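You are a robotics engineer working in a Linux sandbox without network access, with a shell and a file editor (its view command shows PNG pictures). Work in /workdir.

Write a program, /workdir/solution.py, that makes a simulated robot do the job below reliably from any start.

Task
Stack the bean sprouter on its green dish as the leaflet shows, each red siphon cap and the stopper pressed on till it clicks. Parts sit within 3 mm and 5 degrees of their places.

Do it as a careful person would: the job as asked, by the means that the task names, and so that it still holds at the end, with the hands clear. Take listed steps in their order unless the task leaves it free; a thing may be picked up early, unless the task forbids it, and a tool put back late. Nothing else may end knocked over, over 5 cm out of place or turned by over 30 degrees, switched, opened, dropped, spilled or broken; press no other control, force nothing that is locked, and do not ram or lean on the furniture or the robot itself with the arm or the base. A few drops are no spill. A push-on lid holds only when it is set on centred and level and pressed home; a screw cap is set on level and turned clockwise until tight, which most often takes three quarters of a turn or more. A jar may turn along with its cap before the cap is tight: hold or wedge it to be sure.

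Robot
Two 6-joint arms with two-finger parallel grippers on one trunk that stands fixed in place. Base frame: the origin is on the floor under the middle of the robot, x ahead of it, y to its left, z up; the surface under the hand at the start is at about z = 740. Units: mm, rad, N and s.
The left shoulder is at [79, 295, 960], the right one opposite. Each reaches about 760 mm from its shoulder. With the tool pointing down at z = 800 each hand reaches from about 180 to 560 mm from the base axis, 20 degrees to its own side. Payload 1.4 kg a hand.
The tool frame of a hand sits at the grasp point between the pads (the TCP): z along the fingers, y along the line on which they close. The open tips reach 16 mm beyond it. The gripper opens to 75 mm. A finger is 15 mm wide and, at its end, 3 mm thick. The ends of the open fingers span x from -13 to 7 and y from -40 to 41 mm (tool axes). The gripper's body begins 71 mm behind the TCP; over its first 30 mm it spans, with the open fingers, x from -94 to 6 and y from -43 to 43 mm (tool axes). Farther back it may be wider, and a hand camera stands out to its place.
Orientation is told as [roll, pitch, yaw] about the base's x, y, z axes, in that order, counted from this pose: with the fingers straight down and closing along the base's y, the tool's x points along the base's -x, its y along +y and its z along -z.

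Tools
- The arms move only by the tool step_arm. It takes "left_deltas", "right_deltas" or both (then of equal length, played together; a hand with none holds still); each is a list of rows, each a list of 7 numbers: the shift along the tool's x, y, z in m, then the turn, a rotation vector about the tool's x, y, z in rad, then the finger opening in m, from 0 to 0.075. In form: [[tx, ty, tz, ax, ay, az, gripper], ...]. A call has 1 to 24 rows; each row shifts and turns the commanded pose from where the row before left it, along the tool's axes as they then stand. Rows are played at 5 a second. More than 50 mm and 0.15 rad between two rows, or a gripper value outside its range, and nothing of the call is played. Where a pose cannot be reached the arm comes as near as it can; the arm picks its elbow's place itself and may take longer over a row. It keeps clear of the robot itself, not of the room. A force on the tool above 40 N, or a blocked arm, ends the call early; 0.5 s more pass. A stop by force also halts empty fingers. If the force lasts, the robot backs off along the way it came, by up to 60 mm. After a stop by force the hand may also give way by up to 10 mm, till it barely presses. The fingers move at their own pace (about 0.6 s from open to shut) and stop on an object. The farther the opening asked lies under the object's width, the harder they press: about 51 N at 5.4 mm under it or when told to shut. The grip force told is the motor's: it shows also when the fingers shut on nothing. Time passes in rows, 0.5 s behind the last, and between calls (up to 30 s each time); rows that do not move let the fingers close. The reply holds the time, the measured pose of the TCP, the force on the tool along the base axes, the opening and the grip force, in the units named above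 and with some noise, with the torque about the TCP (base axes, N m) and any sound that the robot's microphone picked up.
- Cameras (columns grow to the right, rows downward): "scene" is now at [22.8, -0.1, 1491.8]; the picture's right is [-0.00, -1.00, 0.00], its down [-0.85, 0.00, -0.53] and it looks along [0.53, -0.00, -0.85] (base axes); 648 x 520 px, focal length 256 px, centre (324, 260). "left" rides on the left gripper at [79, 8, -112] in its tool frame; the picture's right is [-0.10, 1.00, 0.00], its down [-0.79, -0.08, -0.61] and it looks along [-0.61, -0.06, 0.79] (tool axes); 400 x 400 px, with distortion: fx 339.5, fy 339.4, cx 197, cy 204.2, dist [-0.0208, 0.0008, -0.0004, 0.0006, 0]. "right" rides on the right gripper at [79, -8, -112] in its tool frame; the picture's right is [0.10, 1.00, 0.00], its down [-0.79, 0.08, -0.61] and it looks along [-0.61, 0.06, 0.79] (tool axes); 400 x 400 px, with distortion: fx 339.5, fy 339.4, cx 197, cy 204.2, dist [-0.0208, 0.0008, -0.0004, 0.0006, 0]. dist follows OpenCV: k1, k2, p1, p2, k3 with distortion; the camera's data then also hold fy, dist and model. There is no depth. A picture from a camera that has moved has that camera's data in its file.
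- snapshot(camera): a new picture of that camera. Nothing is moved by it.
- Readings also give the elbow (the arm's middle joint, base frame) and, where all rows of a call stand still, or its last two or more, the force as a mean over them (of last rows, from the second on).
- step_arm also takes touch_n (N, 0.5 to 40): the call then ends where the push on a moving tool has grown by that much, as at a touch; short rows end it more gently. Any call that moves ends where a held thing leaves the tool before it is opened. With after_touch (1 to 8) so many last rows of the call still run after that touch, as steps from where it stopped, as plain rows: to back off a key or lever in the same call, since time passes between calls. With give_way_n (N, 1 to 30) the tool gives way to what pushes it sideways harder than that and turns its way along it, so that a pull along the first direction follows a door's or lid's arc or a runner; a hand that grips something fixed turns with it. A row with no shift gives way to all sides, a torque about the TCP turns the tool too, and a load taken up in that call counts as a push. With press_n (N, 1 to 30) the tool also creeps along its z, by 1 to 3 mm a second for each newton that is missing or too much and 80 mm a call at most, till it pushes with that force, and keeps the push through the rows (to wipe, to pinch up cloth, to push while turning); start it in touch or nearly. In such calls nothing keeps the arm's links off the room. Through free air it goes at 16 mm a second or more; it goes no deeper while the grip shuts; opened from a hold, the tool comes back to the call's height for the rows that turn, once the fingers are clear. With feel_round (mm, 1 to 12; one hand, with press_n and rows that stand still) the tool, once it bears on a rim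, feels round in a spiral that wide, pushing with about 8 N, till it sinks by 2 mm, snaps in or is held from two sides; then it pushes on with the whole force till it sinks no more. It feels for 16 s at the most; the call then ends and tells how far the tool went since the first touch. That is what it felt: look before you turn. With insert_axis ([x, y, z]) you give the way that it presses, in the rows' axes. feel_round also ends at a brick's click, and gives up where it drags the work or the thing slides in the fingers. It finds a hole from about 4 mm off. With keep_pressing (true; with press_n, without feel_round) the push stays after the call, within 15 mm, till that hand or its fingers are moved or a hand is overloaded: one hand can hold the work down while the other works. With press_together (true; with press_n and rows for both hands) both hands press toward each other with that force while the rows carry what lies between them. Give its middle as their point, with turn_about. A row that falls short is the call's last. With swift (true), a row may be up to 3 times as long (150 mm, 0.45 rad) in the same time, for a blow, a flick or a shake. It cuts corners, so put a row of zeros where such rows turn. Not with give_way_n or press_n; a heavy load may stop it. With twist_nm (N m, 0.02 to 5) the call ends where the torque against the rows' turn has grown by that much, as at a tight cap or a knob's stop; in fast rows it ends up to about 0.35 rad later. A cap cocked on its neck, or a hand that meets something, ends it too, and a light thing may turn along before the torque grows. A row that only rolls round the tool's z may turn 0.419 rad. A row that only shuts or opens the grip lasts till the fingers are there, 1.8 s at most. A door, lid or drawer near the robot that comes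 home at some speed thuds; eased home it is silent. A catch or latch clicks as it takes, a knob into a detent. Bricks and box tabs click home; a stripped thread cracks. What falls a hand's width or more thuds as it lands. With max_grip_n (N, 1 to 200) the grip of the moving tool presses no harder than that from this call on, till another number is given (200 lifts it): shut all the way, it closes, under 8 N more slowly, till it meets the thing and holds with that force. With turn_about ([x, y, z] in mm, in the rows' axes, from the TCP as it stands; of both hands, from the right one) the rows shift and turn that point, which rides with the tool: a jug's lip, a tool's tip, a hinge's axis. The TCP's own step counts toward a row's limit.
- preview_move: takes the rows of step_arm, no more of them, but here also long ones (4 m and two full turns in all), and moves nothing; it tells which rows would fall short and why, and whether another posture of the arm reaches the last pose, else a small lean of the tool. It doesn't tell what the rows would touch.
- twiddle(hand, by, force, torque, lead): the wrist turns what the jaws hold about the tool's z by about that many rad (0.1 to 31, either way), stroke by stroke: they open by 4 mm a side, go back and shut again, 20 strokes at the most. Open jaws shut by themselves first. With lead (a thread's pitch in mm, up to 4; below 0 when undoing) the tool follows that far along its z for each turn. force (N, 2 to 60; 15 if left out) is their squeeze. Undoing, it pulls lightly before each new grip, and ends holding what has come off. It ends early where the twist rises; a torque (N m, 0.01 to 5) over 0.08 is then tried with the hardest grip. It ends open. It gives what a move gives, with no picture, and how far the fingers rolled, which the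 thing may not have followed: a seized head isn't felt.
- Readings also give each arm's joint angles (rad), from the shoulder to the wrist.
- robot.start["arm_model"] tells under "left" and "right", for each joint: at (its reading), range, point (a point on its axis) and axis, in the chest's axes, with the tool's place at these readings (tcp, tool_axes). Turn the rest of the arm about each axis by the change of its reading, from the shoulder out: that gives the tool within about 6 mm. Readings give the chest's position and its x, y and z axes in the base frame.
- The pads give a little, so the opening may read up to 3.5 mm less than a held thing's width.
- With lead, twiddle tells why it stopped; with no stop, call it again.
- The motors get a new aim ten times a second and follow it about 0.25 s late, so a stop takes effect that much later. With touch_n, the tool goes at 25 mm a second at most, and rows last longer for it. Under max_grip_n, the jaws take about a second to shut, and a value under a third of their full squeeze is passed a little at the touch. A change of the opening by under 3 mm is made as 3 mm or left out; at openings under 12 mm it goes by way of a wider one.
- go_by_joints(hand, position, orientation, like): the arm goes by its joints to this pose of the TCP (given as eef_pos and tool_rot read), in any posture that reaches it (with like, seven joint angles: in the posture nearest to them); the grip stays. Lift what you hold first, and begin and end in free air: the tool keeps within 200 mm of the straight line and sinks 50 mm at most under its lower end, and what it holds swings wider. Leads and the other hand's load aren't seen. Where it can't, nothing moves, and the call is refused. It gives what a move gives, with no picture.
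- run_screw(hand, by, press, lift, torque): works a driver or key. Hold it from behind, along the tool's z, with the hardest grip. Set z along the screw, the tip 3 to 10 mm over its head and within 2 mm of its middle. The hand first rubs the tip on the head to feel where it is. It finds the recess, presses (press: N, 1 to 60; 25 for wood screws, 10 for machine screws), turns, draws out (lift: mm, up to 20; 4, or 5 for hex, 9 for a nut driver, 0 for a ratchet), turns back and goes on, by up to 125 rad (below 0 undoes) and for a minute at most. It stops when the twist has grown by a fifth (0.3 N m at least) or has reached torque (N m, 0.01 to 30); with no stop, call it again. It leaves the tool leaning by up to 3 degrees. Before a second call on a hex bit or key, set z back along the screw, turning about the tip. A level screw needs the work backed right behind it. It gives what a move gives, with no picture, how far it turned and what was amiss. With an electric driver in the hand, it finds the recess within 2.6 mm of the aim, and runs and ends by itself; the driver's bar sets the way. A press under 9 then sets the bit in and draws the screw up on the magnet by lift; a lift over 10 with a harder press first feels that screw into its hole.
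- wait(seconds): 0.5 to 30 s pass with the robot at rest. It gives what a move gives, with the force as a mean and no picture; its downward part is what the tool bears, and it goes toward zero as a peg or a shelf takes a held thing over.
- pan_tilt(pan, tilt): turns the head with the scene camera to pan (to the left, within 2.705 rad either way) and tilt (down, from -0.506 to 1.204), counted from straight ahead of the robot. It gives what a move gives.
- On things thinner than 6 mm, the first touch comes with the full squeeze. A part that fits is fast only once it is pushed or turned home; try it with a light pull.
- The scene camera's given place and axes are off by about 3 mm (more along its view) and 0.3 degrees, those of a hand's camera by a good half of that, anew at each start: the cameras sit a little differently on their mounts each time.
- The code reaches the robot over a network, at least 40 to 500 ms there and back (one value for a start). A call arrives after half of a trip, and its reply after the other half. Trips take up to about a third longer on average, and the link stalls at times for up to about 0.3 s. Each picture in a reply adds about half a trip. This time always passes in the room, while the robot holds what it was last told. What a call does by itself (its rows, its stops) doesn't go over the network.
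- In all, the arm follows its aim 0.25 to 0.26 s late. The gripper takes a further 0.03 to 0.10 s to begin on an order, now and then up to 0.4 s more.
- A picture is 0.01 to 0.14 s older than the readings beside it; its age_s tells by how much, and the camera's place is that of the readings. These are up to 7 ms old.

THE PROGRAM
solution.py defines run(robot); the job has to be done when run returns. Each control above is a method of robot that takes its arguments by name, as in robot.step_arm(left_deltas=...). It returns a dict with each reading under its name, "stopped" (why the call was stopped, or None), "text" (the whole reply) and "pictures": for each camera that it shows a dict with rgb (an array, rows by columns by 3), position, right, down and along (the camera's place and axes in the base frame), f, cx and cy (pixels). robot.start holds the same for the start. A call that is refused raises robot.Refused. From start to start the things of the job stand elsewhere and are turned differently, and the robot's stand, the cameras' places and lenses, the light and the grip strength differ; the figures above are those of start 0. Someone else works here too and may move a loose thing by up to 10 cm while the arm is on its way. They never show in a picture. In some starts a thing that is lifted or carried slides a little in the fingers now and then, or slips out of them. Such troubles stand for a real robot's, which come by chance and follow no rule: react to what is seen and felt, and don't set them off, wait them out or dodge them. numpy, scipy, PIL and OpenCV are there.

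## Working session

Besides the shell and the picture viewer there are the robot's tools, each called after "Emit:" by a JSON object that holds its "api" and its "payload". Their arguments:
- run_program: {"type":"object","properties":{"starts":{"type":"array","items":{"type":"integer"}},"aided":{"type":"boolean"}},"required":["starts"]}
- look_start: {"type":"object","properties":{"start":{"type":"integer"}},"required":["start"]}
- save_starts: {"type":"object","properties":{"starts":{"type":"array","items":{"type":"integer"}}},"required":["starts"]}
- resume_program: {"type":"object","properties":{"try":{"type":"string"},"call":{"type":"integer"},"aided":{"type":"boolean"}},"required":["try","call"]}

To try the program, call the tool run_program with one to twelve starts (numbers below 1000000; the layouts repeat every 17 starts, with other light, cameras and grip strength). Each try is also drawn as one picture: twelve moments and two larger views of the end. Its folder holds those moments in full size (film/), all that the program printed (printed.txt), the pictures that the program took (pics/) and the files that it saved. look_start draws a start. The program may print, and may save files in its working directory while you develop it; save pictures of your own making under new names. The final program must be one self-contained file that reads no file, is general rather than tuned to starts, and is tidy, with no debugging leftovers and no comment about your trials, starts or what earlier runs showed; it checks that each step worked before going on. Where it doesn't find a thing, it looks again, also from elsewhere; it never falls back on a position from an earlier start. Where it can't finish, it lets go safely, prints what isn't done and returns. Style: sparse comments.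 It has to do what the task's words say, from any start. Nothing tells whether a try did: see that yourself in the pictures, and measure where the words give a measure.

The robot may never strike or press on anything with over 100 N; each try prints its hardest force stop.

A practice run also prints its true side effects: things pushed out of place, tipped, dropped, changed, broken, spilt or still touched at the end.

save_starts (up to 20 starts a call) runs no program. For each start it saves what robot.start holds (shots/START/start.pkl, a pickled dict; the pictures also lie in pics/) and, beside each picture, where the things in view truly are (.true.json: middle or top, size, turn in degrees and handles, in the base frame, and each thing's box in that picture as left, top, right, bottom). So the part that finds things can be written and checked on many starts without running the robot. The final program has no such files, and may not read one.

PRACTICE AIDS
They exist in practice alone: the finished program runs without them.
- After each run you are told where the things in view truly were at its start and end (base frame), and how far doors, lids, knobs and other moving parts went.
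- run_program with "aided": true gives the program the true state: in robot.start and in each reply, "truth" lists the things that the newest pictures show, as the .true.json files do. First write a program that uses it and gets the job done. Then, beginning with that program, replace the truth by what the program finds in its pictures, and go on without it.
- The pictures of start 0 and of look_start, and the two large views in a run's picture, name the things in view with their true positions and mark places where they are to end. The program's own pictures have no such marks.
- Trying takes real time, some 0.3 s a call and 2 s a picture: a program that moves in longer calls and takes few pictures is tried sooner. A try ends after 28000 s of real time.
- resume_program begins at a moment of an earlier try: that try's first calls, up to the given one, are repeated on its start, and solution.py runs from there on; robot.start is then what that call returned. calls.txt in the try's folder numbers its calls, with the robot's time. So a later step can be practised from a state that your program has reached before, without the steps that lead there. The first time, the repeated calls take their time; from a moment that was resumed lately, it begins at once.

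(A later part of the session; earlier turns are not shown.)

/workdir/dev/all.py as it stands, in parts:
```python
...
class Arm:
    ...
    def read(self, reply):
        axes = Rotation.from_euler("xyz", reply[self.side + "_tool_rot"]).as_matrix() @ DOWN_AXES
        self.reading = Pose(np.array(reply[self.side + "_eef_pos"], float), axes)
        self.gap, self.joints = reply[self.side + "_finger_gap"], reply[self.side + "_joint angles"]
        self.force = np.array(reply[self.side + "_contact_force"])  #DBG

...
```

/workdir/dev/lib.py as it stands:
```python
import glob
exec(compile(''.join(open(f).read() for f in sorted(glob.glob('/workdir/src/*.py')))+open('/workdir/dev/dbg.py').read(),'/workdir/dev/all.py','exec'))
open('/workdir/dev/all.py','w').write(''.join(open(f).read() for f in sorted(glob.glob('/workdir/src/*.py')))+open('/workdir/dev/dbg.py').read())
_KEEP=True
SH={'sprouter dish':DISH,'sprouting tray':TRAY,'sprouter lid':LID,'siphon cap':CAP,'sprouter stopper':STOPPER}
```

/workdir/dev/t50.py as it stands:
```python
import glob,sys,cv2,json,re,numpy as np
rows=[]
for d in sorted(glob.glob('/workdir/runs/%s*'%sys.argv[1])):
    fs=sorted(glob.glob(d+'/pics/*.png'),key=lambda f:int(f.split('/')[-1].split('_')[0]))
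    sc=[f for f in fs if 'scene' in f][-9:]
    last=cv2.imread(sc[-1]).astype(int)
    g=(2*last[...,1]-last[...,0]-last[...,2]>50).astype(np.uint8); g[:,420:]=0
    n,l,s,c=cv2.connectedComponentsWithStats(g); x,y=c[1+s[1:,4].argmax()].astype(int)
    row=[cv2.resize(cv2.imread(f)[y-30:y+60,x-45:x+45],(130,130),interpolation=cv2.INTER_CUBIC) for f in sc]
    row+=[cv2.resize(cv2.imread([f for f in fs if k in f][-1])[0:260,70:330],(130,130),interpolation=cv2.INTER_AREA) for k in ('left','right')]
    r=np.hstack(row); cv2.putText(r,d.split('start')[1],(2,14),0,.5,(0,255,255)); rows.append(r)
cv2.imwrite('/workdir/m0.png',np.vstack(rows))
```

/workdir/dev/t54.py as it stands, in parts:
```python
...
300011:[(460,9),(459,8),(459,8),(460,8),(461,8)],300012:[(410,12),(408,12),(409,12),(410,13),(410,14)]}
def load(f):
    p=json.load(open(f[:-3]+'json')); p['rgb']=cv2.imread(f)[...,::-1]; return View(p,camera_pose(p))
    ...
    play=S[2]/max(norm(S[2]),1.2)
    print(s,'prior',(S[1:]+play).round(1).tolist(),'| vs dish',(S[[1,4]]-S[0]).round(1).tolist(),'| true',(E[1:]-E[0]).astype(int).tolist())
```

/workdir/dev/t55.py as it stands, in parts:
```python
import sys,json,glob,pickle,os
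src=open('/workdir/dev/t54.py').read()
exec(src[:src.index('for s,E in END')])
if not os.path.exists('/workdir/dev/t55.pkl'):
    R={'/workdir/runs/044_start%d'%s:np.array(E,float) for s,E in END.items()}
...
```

View /workdir/m0.png

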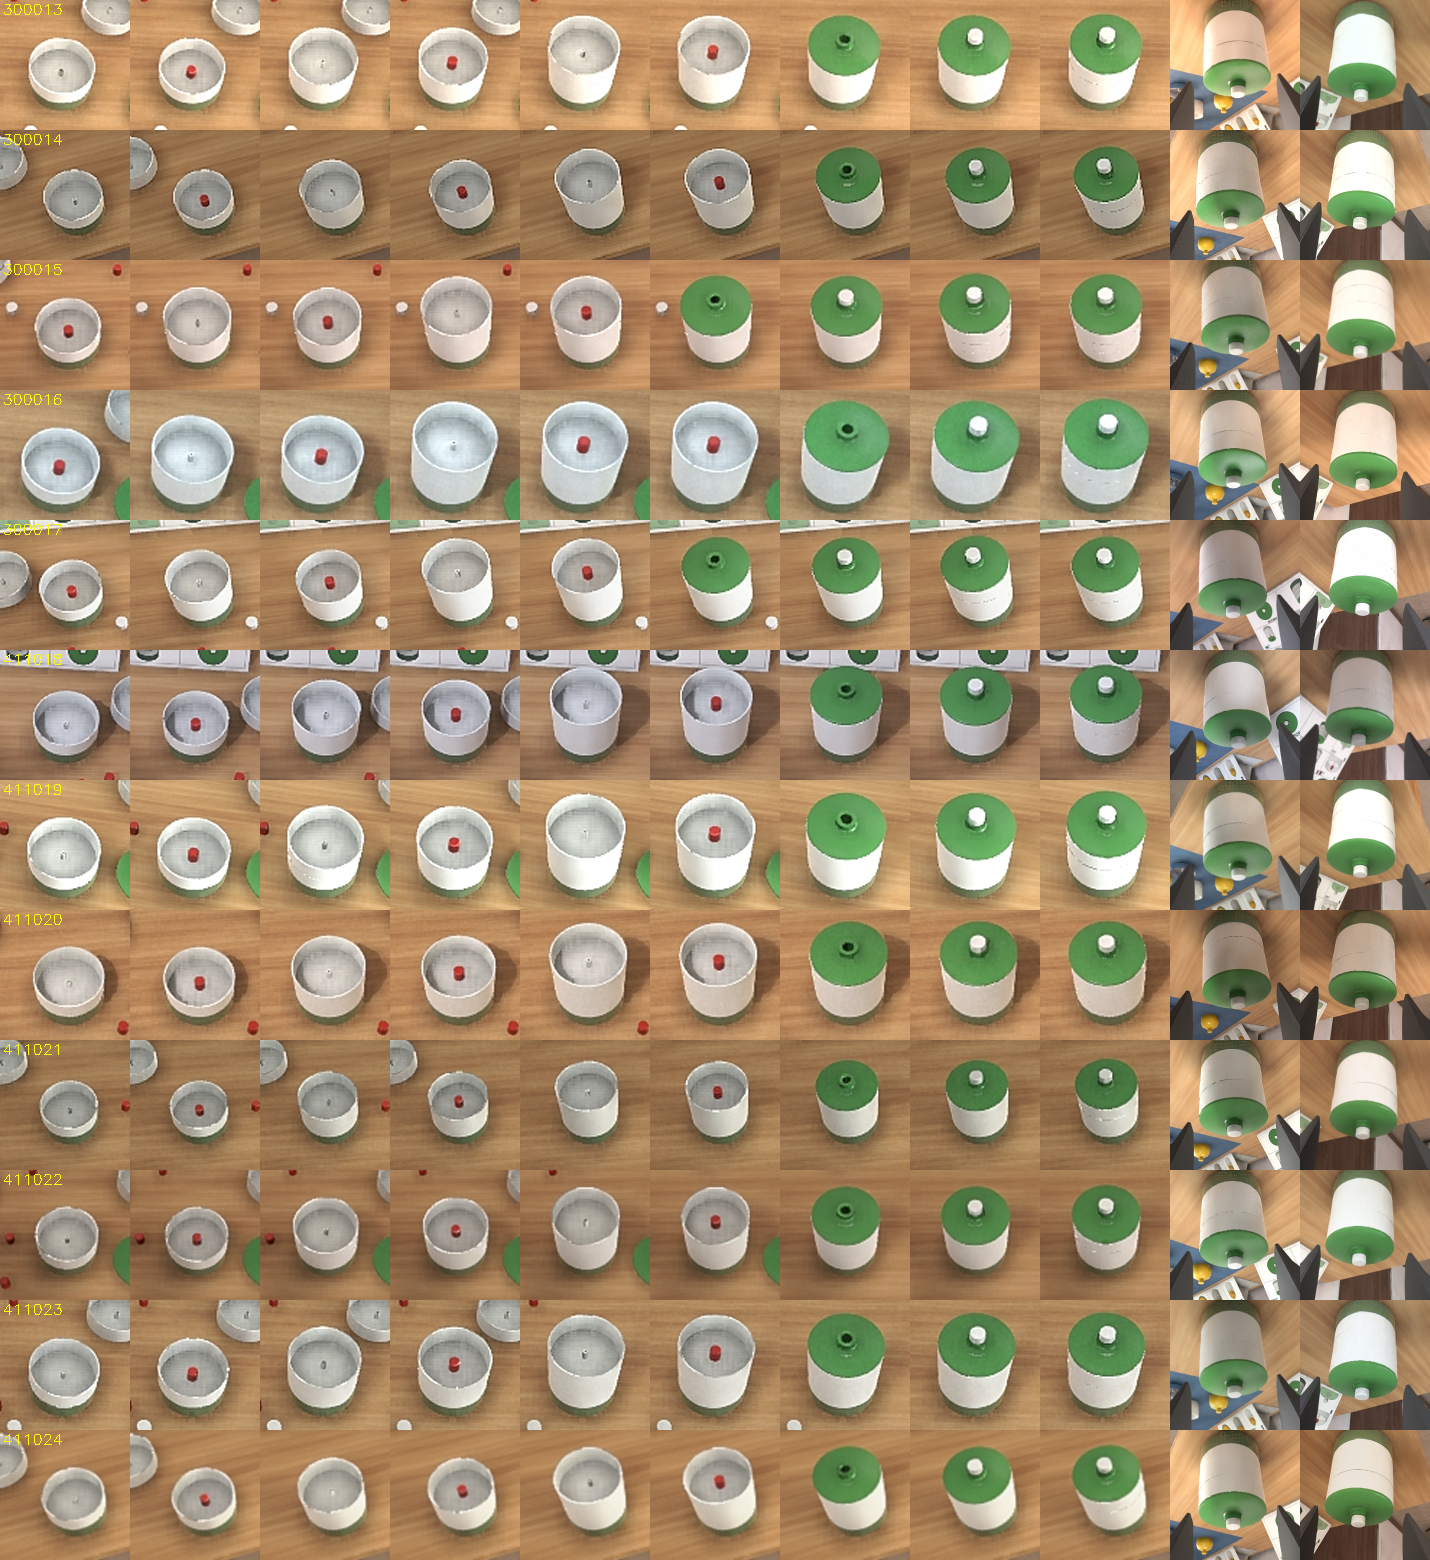

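```bash
cd /workdir; python3 - <<'EOF' | head
src=open('/workdir/dev/t54.py').read().replace('044_','045_')
a=src.index('END={'); b=src.index('def load')
exec(src[:a]+"END={411021:[(484,21),(482,20),(481,20),(483,21),(484,21)]}\n"+src[b:].replace("'prior',(S[1:]+play).round(1).tolist(),'| vs dish',(S[[1,4]]-S[0]).round(1).tolist()","'vs tray 1',S[2:].round(1).tolist()"))
import pickle,collections
R=pickle.load(open('/workdir/dev/t55.pkl','rb'))
D=np.vstack([np.diff(E,axis=0) for E in R.values()])
print(len(D),sorted(collections.Counter(tuple(sorted(abs(d).astype(int).tolist())) for d in D).items()))
for k in range(4):
    d=np.array([E[k+1]-E[k] for E in R.values()]); print('level',k+1,'rms offset without rounding noise',np.sqrt((d**2).sum(1).mean()-1/3).round(2))
def scenes(d): return sorted(glob.glob('/workdir/runs/%s/pics/*_scene.png'%d),key=lambda f:int(f.split('/')[-1].split('_')[0]))
row=lambda fs: np.hstack([cv2.imread(f)[150:350,160:500] for f in fs])
cv2.imwrite('/workdir/m1.png',np.vstack([row(scenes('045_start300016')[-5:-2]),row(scenes('044_start300004')[-11:-8])]))
EOF
```

```text
411021 vs tray 1 [[-0.9, -0.2], [0.5, -0.0], [1.1, 0.5]] | true [[-2, -1], [-3, -1], [-1, 0], [0, 0]]
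296 [((0, 0), 41), ((0, 1), 159), ((0, 2), 11), ((1, 1), 75), ((1, 2), 10)]
level 1 rms offset without rounding noise 1.04
level 2 rms offset without rounding noise 0.92
level 3 rms offset without rounding noise 0.9
level 4 rms offset without rounding noise 1.17
```

View /workdir/m1.png

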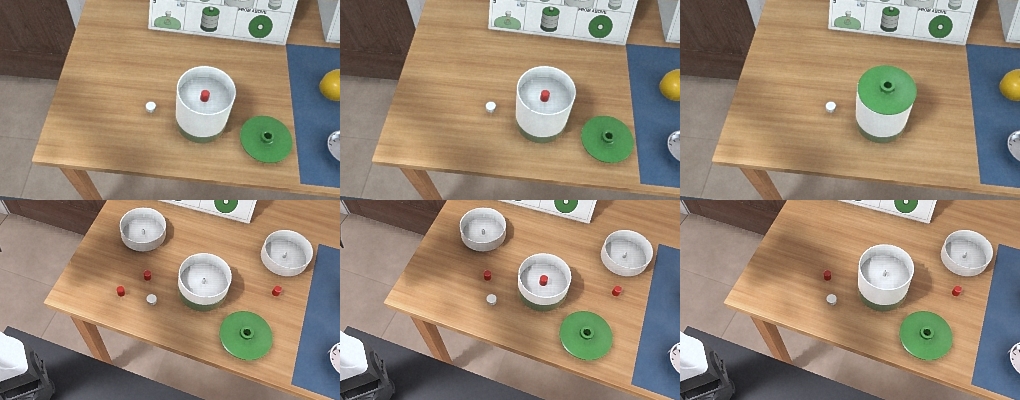

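Emit:
{"api": "run_program", "payload": {"starts": [5137,18462,36901,64208,128777,257113,513290,604871,733056,819645,902318,987654]}}

```text
start 5137: the program ran to its end; ended at 916 s after 511 calls; force stops 0; side effects: none; picture: runs/046_start5137/film.png
truly, at the start (base frame, mm): sprouter dish middle [558.0, 103.0, 760.0], turned -120.0 degrees; sprouting tray middle [388.0, 312.0, 762.0], turned 155.0 degrees; sprouting tray middle [567.0, 326.0, 762.0], turned -89.0 degrees; sprouting tray middle [613.0, -101.0, 762.0], turned 72.0 degrees; sprouter lid middle [359.0, -115.0, 753.0], turned 35.0 degrees; siphon cap middle [559.0, 222.0, 751.0], turned -178.0 degrees; siphon cap middle [304.0, 9.0, 751.0], turned 66.0 degrees; siphon cap middle [379.0, 91.0, 751.0], turned 169.0 degrees; sprouter stopper middle [488.0, -182.0, 752.0], turned 96.0 degrees; squeezer strainer middle [390.0, -350.0, 754.0], turned -90.0 degrees; lemon cone middle [360.0, -460.0, 765.0], turned -90.0 degrees; squeezer cover middle [580.0, -360.0, 777.0], turned -90.0 degrees; squeezer jug middle [480.0, -470.0, 774.0], turned -90.0 degrees
truly, at the end (base frame, mm): sprouter dish middle [464.0, 10.0, 760.0], turned -127.0 degrees; sprouting tray middle [462.0, 10.0, 795.0], turned 126.0 degrees; sprouting tray middle [462.0, 11.0, 832.0], turned -118.0 degrees; sprouting tray middle [463.0, 11.0, 869.0], turned 101.0 degrees; sprouter lid middle [464.0, 10.0, 897.0], turned 53.0 degrees; sprouter stopper middle [464.0, 10.0, 912.0], turned 117.0 degrees; lemon cone middle [360.0, -460.0, 765.0], turned -90.0 degrees; lime cone middle [360.0, -550.0, 757.0], turned -90.0 degrees; squeezer strainer middle [390.0, -350.0, 754.0], turned -90.0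 degrees; squeezer jug middle [480.0, -470.0, 774.0], turned -90.0 degrees; squeezer cover middle [580.0, -360.0, 777.0], turned -90.0 degrees
Setback: the left arm stopped: the dish has slipped out

start 18462: the program ran to its end; ended at 856 s after 445 calls; force stops 0; side effects: none; picture: runs/046_start18462/film.png
truly, at the start (base frame, mm): sprouter dish middle [596.0, 84.0, 760.0], turned -179.0 degrees; sprouting tray middle [404.0, 274.0, 762.0], turned -109.0 degrees; sprouting tray middle [645.0, 252.0, 762.0], turned 70.0 degrees; sprouting tray middle [594.0, -196.0, 762.0], turned 13.0 degrees; sprouter lid middle [401.0, -212.0, 753.0], turned 124.0 degrees; siphon cap middle [436.0, 153.0, 751.0], turned -67.0 degrees; siphon cap middle [364.0, 121.0, 751.0], turned 53.0 degrees; siphon cap middle [503.0, -50.0, 751.0], turned 4.0 degrees; sprouter stopper middle [456.0, 87.0, 752.0], turned 174.0 degrees; squeezer strainer middle [390.0, -400.0, 754.0], turned -90.0 degrees
truly, at the end (base frame, mm): sprouter dish middle [429.0, -39.0, 760.0], turned 150.0 degrees; sprouting tray middle [429.0, -38.0, 795.0], turned -135.0 degrees; sprouting tray middle [429.0, -37.0, 869.0], turned 29.0 degrees; sprouting tray middle [428.0, -37.0, 832.0], turned 36.0 degrees; sprouter lid middle [430.0, -38.0, 897.0], turned 144.0 degrees; sprouter stopper middle [430.0, -38.0, 912.0], turned -129.0 degrees; lemon cone middle [360.0, -510.0, 765.0], turned -90.0 degrees; lime cone middle [360.0, -600.0, 757.0], turned -90.0 degrees; squeezer strainer middle [390.0, -400.0, 754.0], turned -90.0 degrees; squeezer jug middle [480.0, -520.0, 774.0], turned -90.0 degrees; squeezer cover middle [580.0, -410.0, 777.0], turned -90.0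 degrees

start 36901: the program ran to its end; ended at 887 s after 515 calls; force stops 0; side effects: none; picture: runs/046_start36901/film.png
truly, at the start (base frame, mm): sprouter dish middle [577.0, -44.0, 760.0], turned 87.0 degrees; sprouting tray middle [423.0, 158.0, 762.0], turned -65.0 degrees; sprouting tray middle [617.0, 203.0, 762.0], turned 96.0 degrees; sprouting tray middle [642.0, -232.0, 762.0], turned 8.0 degrees; sprouter lid middle [383.0, -271.0, 753.0], turned -155.0 degrees; siphon cap middle [393.0, -58.0, 751.0], turned 103.0 degrees; siphon cap middle [319.0, -41.0, 751.0], turned -16.0 degrees; siphon cap middle [400.0, 22.0, 751.0], turned 48.0 degrees; sprouter stopper middle [533.0, -227.0, 752.0], turned -67.0 degrees; squeezer strainer middle [390.0, -450.0, 754.0], turned -90.0 degrees; squeezer cover middle [580.0, -460.0, 777.0], turned -90.0 degrees; lemon cone middle [360.0, -560.0, 765.0], turned -90.0 degrees; squeezer jug middle [480.0, -570.0, 774.0], turned -90.0 degrees
truly, at the end (base frame, mm): sprouter dish middle [445.0, -12.0, 760.0], turned 112.0 degrees; sprouting tray middle [444.0, -13.0, 795.0], turned -71.0 degrees; sprouting tray middle [443.0, -13.0, 832.0], turned 57.0 degrees; sprouting tray middle [444.0, -13.0, 869.0], turned 59.0 degrees; sprouter lid middle [445.0, -12.0, 897.0], turned -124.0 degrees; sprouter stopper middle [445.0, -12.0, 912.0], turned -37.0 degrees; lemon cone middle [360.0, -560.0, 765.0], turned -90.0 degrees; squeezer strainer middle [390.0, -450.0, 754.0], turned -90.0 degrees; lime cone middle [360.0, -650.0, 757.0], turned -90.0 degrees; squeezer jug middle [480.0, -570.0, 774.0], turned -90.0 degrees; squeezer cover middle [580.0, -460.0, 777.0], turned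 -90.0 degrees

start 64208: the program ran to its end; ended at 803 s after 428 calls; force stops 0; side effects: none; picture: runs/046_start64208/film.png
truly, at the start (base frame, mm): sprouter dish middle [517.0, 22.0, 760.0], turned -91.0 degrees; sprouting tray middle [375.0, 214.0, 762.0], turned -41.0 degrees; sprouting tray middle [627.0, 220.0, 762.0], turned -29.0 degrees; sprouting tray middle [616.0, -273.0, 762.0], turned -169.0 degrees; sprouter lid middle [409.0, -223.0, 753.0], turned 175.0 degrees; siphon cap middle [556.0, -148.0, 751.0], turned 48.0 degrees; siphon cap middle [392.0, -2.0, 751.0], turned -144.0 degrees; siphon cap middle [604.0, -99.0, 751.0], turned 70.0 degrees; sprouter stopper middle [501.0, 144.0, 752.0], turned 105.0 degrees; lemon cone middle [360.0, -510.0, 765.0], turned -90.0 degrees; squeezer strainer middle [390.0, -400.0, 754.0], turned -90.0 degrees; lime cone middle [360.0, -600.0, 757.0], turned -90.0 degrees; squeezer jug middle [480.0, -520.0, 774.0], turned -90.0 degrees; squeezer cover middle [580.0, -410.0, 777.0], turned -90.0 degrees
truly, at the end (base frame, mm): sprouter dish middle [449.0, 25.0, 760.0], turned -107.0 degrees; sprouting tray middle [448.0, 24.0, 795.0], turned -54.0 degrees; sprouting tray middle [447.0, 24.0, 832.0], turned -74.0 degrees; sprouting tray middle [448.0, 25.0, 869.0], turned -66.0 degrees; sprouter lid middle [449.0, 25.0, 897.0], turned -158.0 degrees; sprouter stopper middle [449.0, 25.0, 912.0], turned 98.0 degrees; lemon cone middle [360.0, -510.0, 765.0], turned -90.0 degrees; lime cone middle [360.0, -600.0, 757.0], turned -90.0 degrees; squeezer strainer middle [390.0, -400.0, 754.0], turned -90.0 degrees; squeezer jug middle [480.0, -520.0, 774.0], turned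 -90.0 degrees; squeezer cover middle [580.0, -410.0, 777.0], turned -90.0 degrees
Setback: the left arm stopped: the dish has slipped out

start 128777: the program ran to its end; ended at 697 s after 413 calls; force stops 0; side effects: none; picture: runs/046_start128777/film.png
truly, at the start (base frame, mm): sprouter dish middle [510.0, 70.0, 760.0], turned -90.0 degrees; sprouting tray middle [397.0, 276.0, 762.0], turned -5.0 degrees; sprouting tray middle [607.0, 351.0, 762.0], turned 32.0 degrees; sprouting tray middle [634.0, -119.0, 762.0], turned -59.0 degrees; sprouter lid middle [425.0, -168.0, 753.0], turned -179.0 degrees; siphon cap middle [622.0, 84.0, 751.0], turned -59.0 degrees; siphon cap middle [529.0, 217.0, 751.0], turned -1.0 degrees; siphon cap middle [699.0, 181.0, 751.0], turned 168.0 degrees; sprouter stopper middle [300.0, 100.0, 752.0], turned 57.0 degrees; squeezer strainer middle [390.0, -350.0, 754.0], turned -90.0 degrees
truly, at the end (base frame, mm): sprouter dish middle [407.0, 0.0, 760.0], turned -100.0 degrees; sprouting tray middle [407.0, 0.0, 795.0], turned -36.0 degrees; sprouting tray middle [408.0, 0.0, 832.0], turned -19.0 degrees; sprouting tray middle [408.0, 0.0, 869.0], turned -25.0 degrees; sprouter lid middle [408.0, -1.0, 897.0], turned -157.0 degrees; sprouter stopper middle [408.0, -1.0, 912.0], turned 50.0 degrees; lemon cone middle [360.0, -460.0, 765.0], turned -90.0 degrees; lime cone middle [360.0, -550.0, 757.0], turned -90.0 degrees; squeezer strainer middle [390.0, -350.0, 754.0], turned -90.0 degrees; squeezer jug middle [480.0, -470.0, 774.0], turned -90.0 degrees; squeezer cover middle [580.0, -360.0, 777.0], turned -90.0 degrees

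start 257113: the program ran to its end; ended at 735 s after 417 calls; force stops 0; side effects: none; picture: runs/046_start257113/film.png
truly, at the start (base frame, mm): sprouter dish middle [511.0, 131.0, 760.0], turned -90.0 degrees; sprouting tray middle [394.0, 380.0, 762.0], turned -3.0 degrees; sprouting tray middle [584.0, 299.0, 762.0], turned -106.0 degrees; sprouting tray middle [646.0, -103.0, 762.0], turned 106.0 degrees; sprouter lid middle [375.0, -60.0, 753.0], turned -112.0 degrees; siphon cap middle [379.0, 279.0, 751.0], turned -31.0 degrees; siphon cap middle [509.0, -21.0, 751.0], turned -133.0 degrees; siphon cap middle [526.0, -106.0, 751.0], turned -88.0 degrees; sprouter stopper middle [381.0, 193.0, 752.0], turned 178.0 degrees; lemon cone middle [360.0, -410.0, 765.0], turned -90.0 degrees; lime cone middle [360.0, -500.0, 757.0], turned -90.0 degrees; squeezer strainer middle [390.0, -300.0, 754.0], turned -90.0 degrees; squeezer jug middle [480.0, -420.0, 774.0], turned -90.0 degrees; squeezer cover middle [580.0, -310.0, 777.0], turned -90.0 degrees
truly, at the end (base frame, mm): sprouter dish middle [456.0, 82.0, 760.0], turned -90.0 degrees; sprouting tray middle [454.0, 83.0, 795.0], turned -37.0 degrees; sprouting tray middle [454.0, 83.0, 832.0], turned -133.0 degrees; sprouting tray middle [455.0, 83.0, 869.0], turned 143.0 degrees; sprouter lid middle [456.0, 83.0, 897.0], turned -92.0 degrees; sprouter stopper middle [456.0, 83.0, 912.0], turned -153.0 degrees; lime cone middle [360.0, -500.0, 757.0], turned -90.0 degrees; lemon cone middle [360.0, -410.0, 765.0], turned -90.0 degrees; squeezer jug middle [480.0, -420.0, 774.0], turned -90.0 degrees; squeezer strainer middle [390.0, -300.0, 754.0], turned -90.0 degrees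; squeezer cover middle [580.0, -310.0, 777.0], turned -90.0 degrees

start 513290: the program ran to its end; ended at 877 s after 490 calls; force stops 0; side effects: none; picture: runs/046_start513290/film.png
truly, at the start (base frame, mm): sprouter dish middle [489.0, 106.0, 760.0], turned -76.0 degrees; sprouting tray middle [323.0, 291.0, 762.0], turned 85.0 degrees; sprouting tray middle [553.0, 305.0, 762.0], turned 72.0 degrees; sprouting tray middle [546.0, -150.0, 762.0], turned 92.0 degrees; sprouter lid middle [354.0, -188.0, 753.0], turned -68.0 degrees; siphon cap middle [486.0, -4.0, 751.0], turned -173.0 degrees; siphon cap middle [412.0, -44.0, 751.0], turned 140.0 degrees; siphon cap middle [356.0, -23.0, 751.0], turned -114.0 degrees; sprouter stopper middle [276.0, -68.0, 752.0], turned 7.0 degrees; squeezer strainer middle [340.0, -350.0, 754.0], turned -90.0 degrees; squeezer cover middle [530.0, -360.0, 777.0], turned -90.0 degrees; lemon cone middle [310.0, -460.0, 765.0], turned -90.0 degrees
truly, at the end (base frame, mm): sprouter dish middle [476.0, -2.0, 760.0], turned -81.0 degrees; sprouting tray middle [475.0, -2.0, 795.0], turned 59.0 degrees; sprouting tray middle [474.0, -2.0, 832.0], turned 43.0 degrees; sprouting tray middle [476.0, -2.0, 869.0], turned 99.0 degrees; sprouter lid middle [476.0, -2.0, 897.0], turned -53.0 degrees; sprouter stopper middle [476.0, -2.0, 912.0], turned -11.0 degrees; lemon cone middle [310.0, -460.0, 765.0], turned -90.0 degrees; lime cone middle [310.0, -550.0, 757.0], turned -90.0 degrees; squeezer strainer middle [340.0, -350.0, 754.0], turned -90.0 degrees; squeezer jug middle [430.0, -470.0, 774.0], turned -90.0 degrees; squeezer cover middle [530.0, -360.0, 777.0], turned -90.0 degrees
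Setback: the right arm stopped: out of reach

start 604871: the program ran to its end; ended at 838 s after 491 calls; force stops 0; side effects: none; picture: runs/046_start604871/film.png
truly, at the start (base frame, mm): sprouter dish middle [577.0, -44.0, 760.0], turned 87.0 degrees; sprouting tray middle [423.0, 158.0, 762.0], turned -65.0 degrees; sprouting tray middle [617.0, 203.0, 762.0], turned 96.0 degrees; sprouting tray middle [642.0, -232.0, 762.0], turned 8.0 degrees; sprouter lid middle [383.0, -271.0, 753.0], turned -155.0 degrees; siphon cap middle [393.0, -58.0, 751.0], turned 103.0 degrees; siphon cap middle [319.0, -41.0, 751.0], turned -16.0 degrees; siphon cap middle [400.0, 22.0, 751.0], turned 48.0 degrees; sprouter stopper middle [533.0, -227.0, 752.0], turned -67.0 degrees; squeezer strainer middle [390.0, -450.0, 754.0], turned -90.0 degrees; squeezer cover middle [580.0, -460.0, 777.0], turned -90.0 degrees; lemon cone middle [360.0, -560.0, 765.0], turned -90.0 degrees; squeezer jug middle [480.0, -570.0, 774.0], turned -90.0 degrees
truly, at the end (base frame, mm): sprouter dish middle [443.0, -8.0, 760.0], turned 112.0 degrees; sprouting tray middle [442.0, -7.0, 795.0], turned -68.0 degrees; sprouting tray middle [442.0, -6.0, 832.0], turned 63.0 degrees; sprouting tray middle [443.0, -6.0, 869.0], turned 72.0 degrees; sprouter lid middle [443.0, -8.0, 897.0], turned -124.0 degrees; sprouter stopper middle [443.0, -8.0, 912.0], turned -39.0 degrees; lemon cone middle [360.0, -560.0, 765.0], turned -90.0 degrees; squeezer strainer middle [390.0, -450.0, 754.0], turned -90.0 degrees; lime cone middle [360.0, -650.0, 757.0], turned -90.0 degrees; squeezer jug middle [480.0, -570.0, 774.0], turned -90.0 degrees; squeezer cover middle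 [580.0, -460.0, 777.0], turned -90.0 degrees

start 733056: the program ran to its end; ended at 848 s after 443 calls; force stops 0; side effects: none; picture: runs/046_start733056/film.png
truly, at the start (base frame, mm): sprouter dish middle [517.0, 22.0, 760.0], turned -91.0 degrees; sprouting tray middle [375.0, 214.0, 762.0], turned -41.0 degrees; sprouting tray middle [627.0, 220.0, 762.0], turned -29.0 degrees; sprouting tray middle [616.0, -273.0, 762.0], turned -169.0 degrees; sprouter lid middle [409.0, -223.0, 753.0], turned 175.0 degrees; siphon cap middle [556.0, -148.0, 751.0], turned 48.0 degrees; siphon cap middle [392.0, -2.0, 751.0], turned -144.0 degrees; siphon cap middle [604.0, -99.0, 751.0], turned 70.0 degrees; sprouter stopper middle [501.0, 144.0, 752.0], turned 105.0 degrees; lemon cone middle [360.0, -510.0, 765.0], turned -90.0 degrees; squeezer strainer middle [390.0, -400.0, 754.0], turned -90.0 degrees; lime cone middle [360.0, -600.0, 757.0], turned -90.0 degrees; squeezer jug middle [480.0, -520.0, 774.0], turned -90.0 degrees; squeezer cover middle [580.0, -410.0, 777.0], turned -90.0 degrees
truly, at the end (base frame, mm): sprouter dish middle [427.0, 21.0, 760.0], turned -102.0 degrees; sprouting tray middle [426.0, 21.0, 795.0], turned -54.0 degrees; sprouting tray middle [425.0, 21.0, 832.0], turned -72.0 degrees; sprouting tray middle [427.0, 20.0, 869.0], turned -72.0 degrees; sprouter lid middle [427.0, 21.0, 897.0], turned -156.0 degrees; sprouter stopper middle [427.0, 21.0, 912.0], turned 87.0 degrees; lemon cone middle [360.0, -510.0, 765.0], turned -90.0 degrees; lime cone middle [360.0, -600.0, 757.0], turned -90.0 degrees; squeezer strainer middle [390.0, -400.0, 754.0], turned -90.0 degrees; squeezer jug middle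 [480.0, -520.0, 774.0], turned -90.0 degrees; squeezer cover middle [580.0, -410.0, 777.0], turned -90.0 degrees
Setback: the right hand missed its grip

start 819645: the program ran to its end; ended at 857 s after 480 calls; force stops 0; side effects: none; picture: runs/046_start819645/film.png
truly, at the start (base frame, mm): sprouter dish middle [598.0, -52.0, 760.0], turned 26.0 degrees; sprouting tray middle [417.0, 121.0, 762.0], turned 91.0 degrees; sprouting tray middle [610.0, 233.0, 762.0], turned 75.0 degrees; sprouting tray middle [589.0, -241.0, 762.0], turned -177.0 degrees; sprouter lid middle [425.0, -307.0, 753.0], turned 12.0 degrees; siphon cap middle [468.0, 4.0, 751.0], turned 100.0 degrees; siphon cap middle [468.0, -157.0, 751.0], turned 168.0 degrees; siphon cap middle [389.0, -50.0, 751.0], turned 136.0 degrees; sprouter stopper middle [461.0, -64.0, 752.0], turned 85.0 degrees; squeezer strainer middle [440.0, -450.0, 754.0], turned -90.0 degrees
truly, at the end (base frame, mm): sprouter dish middle [510.0, -15.0, 760.0], turned 48.0 degrees; sprouting tray middle [508.0, -14.0, 832.0], turned 87.0 degrees; sprouting tray middle [509.0, -14.0, 869.0], turned 51.0 degrees; sprouting tray middle [509.0, -15.0, 795.0], turned -152.0 degrees; sprouter lid middle [510.0, -14.0, 897.0], turned 47.0 degrees; sprouter stopper middle [510.0, -14.0, 912.0], turned 87.0 degrees; lemon cone middle [410.0, -560.0, 765.0], turned -90.0 degrees; squeezer strainer middle [440.0, -450.0, 754.0], turned -90.0 degrees; lime cone middle [410.0, -650.0, 757.0], turned -90.0 degrees; squeezer jug middle [530.0, -570.0, 774.0], turned -90.0 degrees; squeezer cover middle [630.0, -460.0, 777.0], turned -90.0 degrees

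start 902318: the program ran to its end; ended at 929 s after 444 calls; force stops 0; side effects: none; picture: runs/046_start902318/film.png
truly, at the start (base frame, mm): sprouter dish middle [489.0, 106.0, 760.0], turned -76.0 degrees; sprouting tray middle [323.0, 291.0, 762.0], turned 85.0 degrees; sprouting tray middle [553.0, 305.0, 762.0], turned 72.0 degrees; sprouting tray middle [546.0, -150.0, 762.0], turned 92.0 degrees; sprouter lid middle [354.0, -188.0, 753.0], turned -68.0 degrees; siphon cap middle [486.0, -4.0, 751.0], turned -173.0 degrees; siphon cap middle [412.0, -44.0, 751.0], turned 140.0 degrees; siphon cap middle [356.0, -23.0, 751.0], turned -114.0 degrees; sprouter stopper middle [276.0, -68.0, 752.0], turned 7.0 degrees; squeezer strainer middle [340.0, -350.0, 754.0], turned -90.0 degrees; squeezer cover middle [530.0, -360.0, 777.0], turned -90.0 degrees; lemon cone middle [310.0, -460.0, 765.0], turned -90.0 degrees; squeezer jug middle [430.0, -470.0, 774.0], turned -90.0 degrees
truly, at the end (base frame, mm): sprouter dish middle [469.0, 25.0, 760.0], turned -77.0 degrees; sprouting tray middle [468.0, 24.0, 795.0], turned 63.0 degrees; sprouting tray middle [467.0, 24.0, 832.0], turned 48.0 degrees; sprouting tray middle [469.0, 25.0, 869.0], turned 102.0 degrees; sprouter lid middle [469.0, 25.0, 897.0], turned -51.0 degrees; sprouter stopper middle [469.0, 25.0, 912.0], turned 32.0 degrees; lemon cone middle [310.0, -460.0, 765.0], turned -90.0 degrees; lime cone middle [310.0, -550.0, 757.0], turned -90.0 degrees; squeezer strainer middle [340.0, -350.0, 754.0], turned -90.0 degrees; squeezer jug middle [430.0, -470.0, 774.0], turned -90.0 degrees; squeezer cover middle [530.0, -360.0, 777.0], turned -90.0 degrees

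start 987654: the program ran to its end; ended at 827 s after 455 calls; force stops 0; side effects: none; picture: runs/046_start987654/film.png
truly, at the start (base frame, mm): sprouter dish middle [511.0, 131.0, 760.0], turned -90.0 degrees; sprouting tray middle [394.0, 380.0, 762.0], turned -3.0 degrees; sprouting tray middle [584.0, 299.0, 762.0], turned -106.0 degrees; sprouting tray middle [646.0, -103.0, 762.0], turned 106.0 degrees; sprouter lid middle [375.0, -60.0, 753.0], turned -112.0 degrees; siphon cap middle [379.0, 279.0, 751.0], turned -31.0 degrees; siphon cap middle [509.0, -21.0, 751.0], turned -133.0 degrees; siphon cap middle [526.0, -106.0, 751.0], turned -88.0 degrees; sprouter stopper middle [381.0, 193.0, 752.0], turned 178.0 degrees; lemon cone middle [360.0, -410.0, 765.0], turned -90.0 degrees; lime cone middle [360.0, -500.0, 757.0], turned -90.0 degrees; squeezer strainer middle [390.0, -300.0, 754.0], turned -90.0 degrees; squeezer jug middle [480.0, -420.0, 774.0], turned -90.0 degrees; squeezer cover middle [580.0, -310.0, 777.0], turned -90.0 degrees
truly, at the end (base frame, mm): sprouter dish middle [446.0, 95.0, 760.0], turned -91.0 degrees; sprouting tray middle [445.0, 95.0, 795.0], turned -37.0 degrees; sprouting tray middle [445.0, 94.0, 832.0], turned -136.0 degrees; sprouting tray middle [445.0, 95.0, 869.0], turned 150.0 degrees; sprouter lid middle [445.0, 96.0, 897.0], turned -92.0 degrees; sprouter stopper middle [445.0, 96.0, 912.0], turned 137.0 degrees; lime cone middle [360.0, -500.0, 757.0], turned -90.0 degrees; lemon cone middle [360.0, -410.0, 765.0], turned -90.0 degrees; squeezer jug middle [480.0, -420.0, 774.0], turned -90.0 degrees; squeezer strainer middle [390.0, -300.0, 754.0], turned -90.0 degrees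; squeezer cover middle [580.0, -310.0, 777.0], turned -90.0 degrees
```

```bash
cd /workdir; sed -i 's/\[-9:\]/[-11:]/; s/(130,130)/(105,105)/g' dev/t50.py; python3 dev/t50.py 046; python3 - <<'EOF'
import glob,cv2,numpy as np
rows=[]
for d in ('046_start733056','046_start513290'):
    fs=sorted(glob.glob('/workdir/runs/%s/pics/*_scene.png'%d),key=lambda f:int(f.split('/')[-1].split('_')[0]))[1:]
    print(d,[f.split('/')[-1][:3] for f in fs])
    ims=[]
    for f in fs[:10]:
        im=cv2.resize(cv2.imread(f)[130:340,150:490],(272,168),interpolation=cv2.INTER_AREA); cv2.putText(im,f.split('/')[-1][:3],(2,14),0,.5,(0,255,255)); ims.append(im)
    rows+=[np.hstack(ims[:5]),np.hstack(ims[5:])]
cv2.imwrite('/workdir/m1.png',np.vstack(rows))
EOF
md5sum solution.py; cmp solution.py runs/046_start987654/solution.py && echo same
```

```text
046_start733056 ['004', '019', '052', '079', '125', '168', '216', '258', '304', '322', '363', '397', '438', '475']
046_start513290 ['006', '021', '055', '088', '113', '160', '206', '253', '312', '355', '361', '404', '440', '481', '521']
253528ce0845613bc6c5707e2f11611b  solution.py
same
```

View /workdir/m0.png

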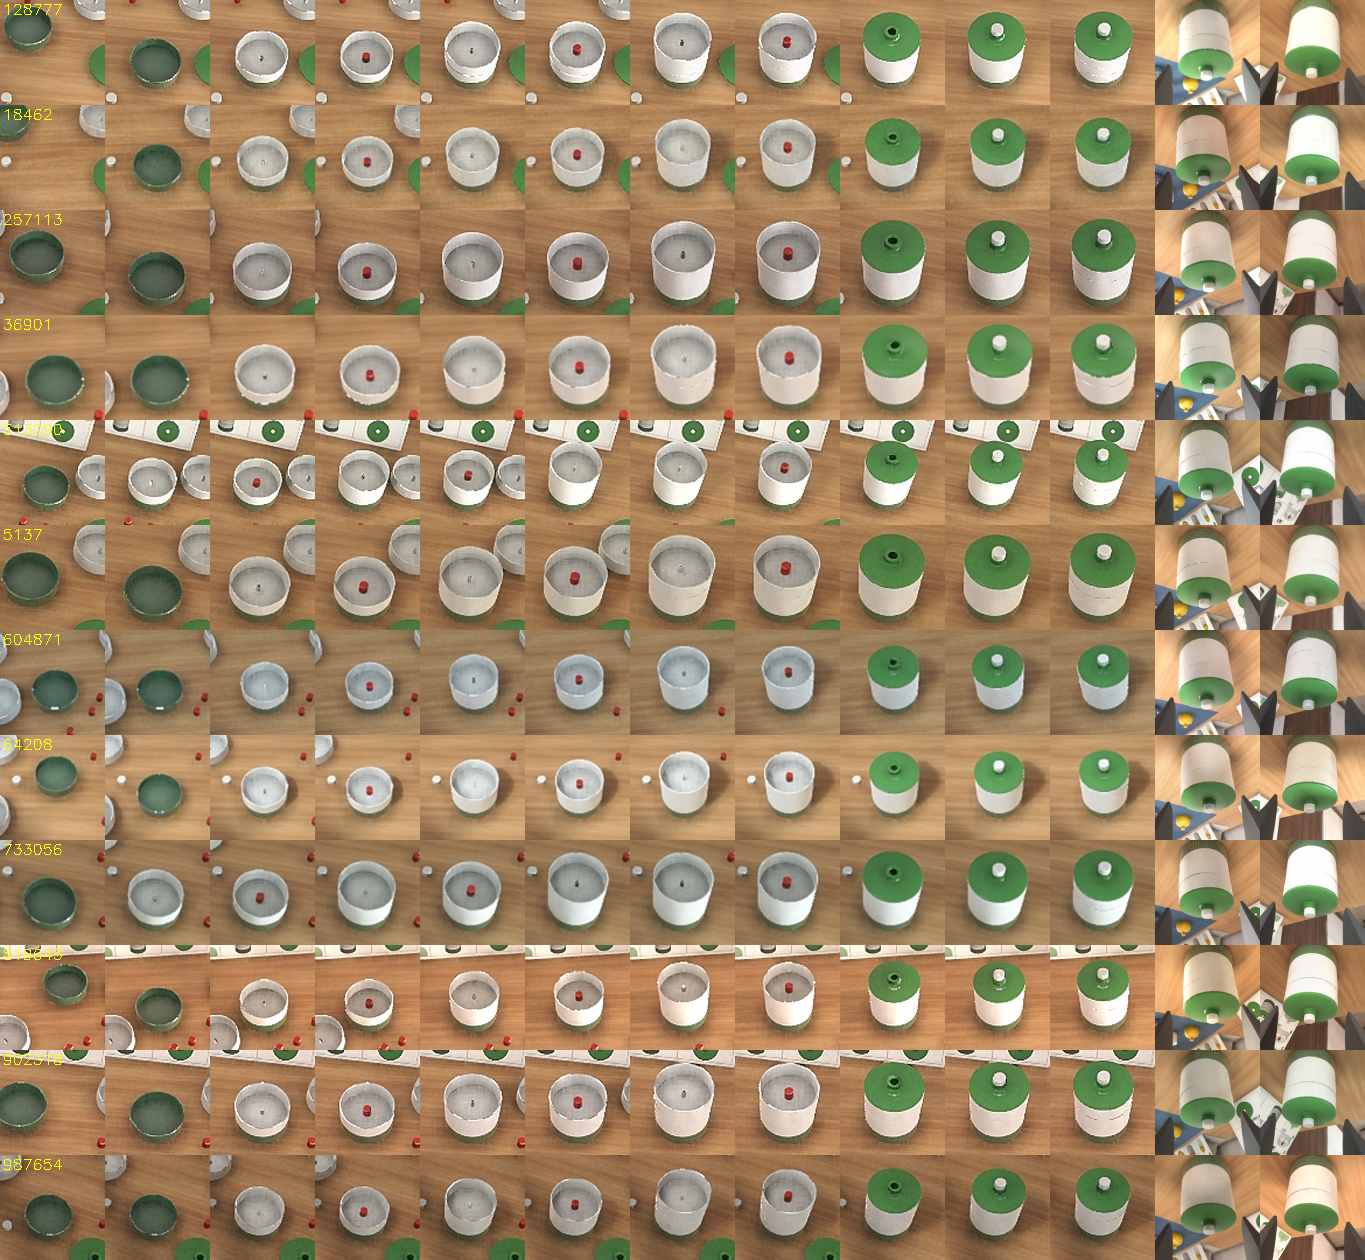

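View /workdir/m1.png

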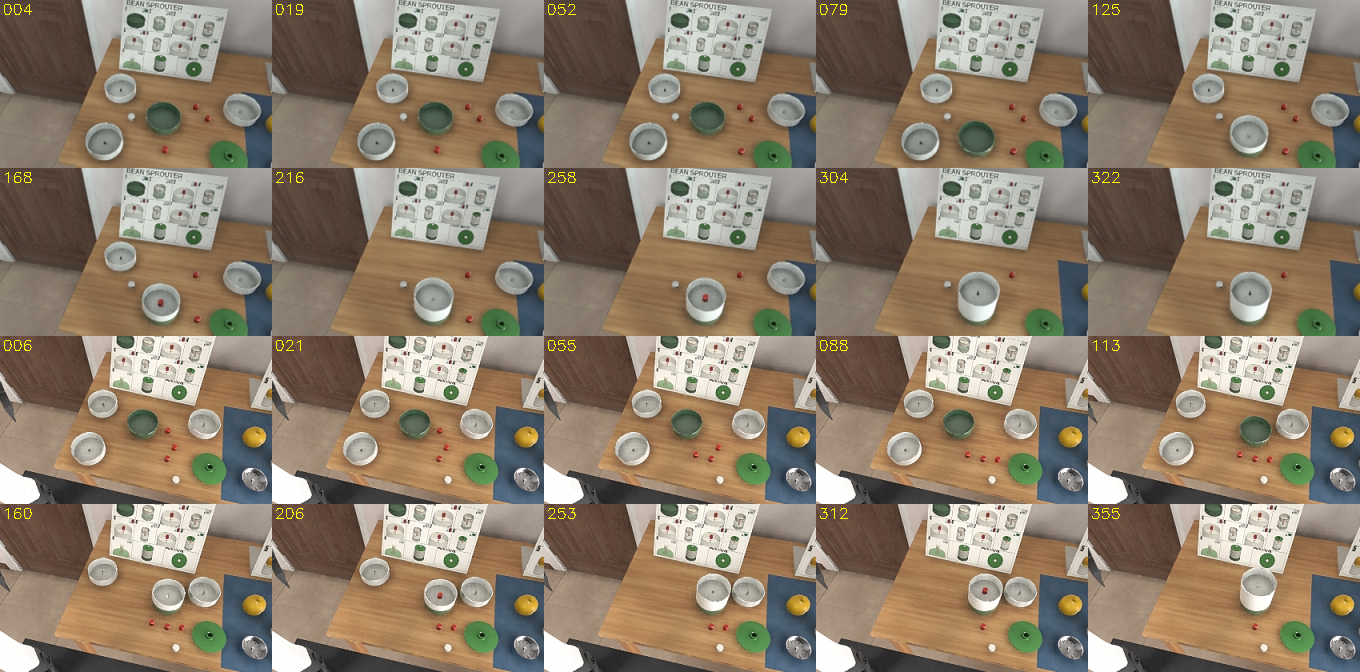

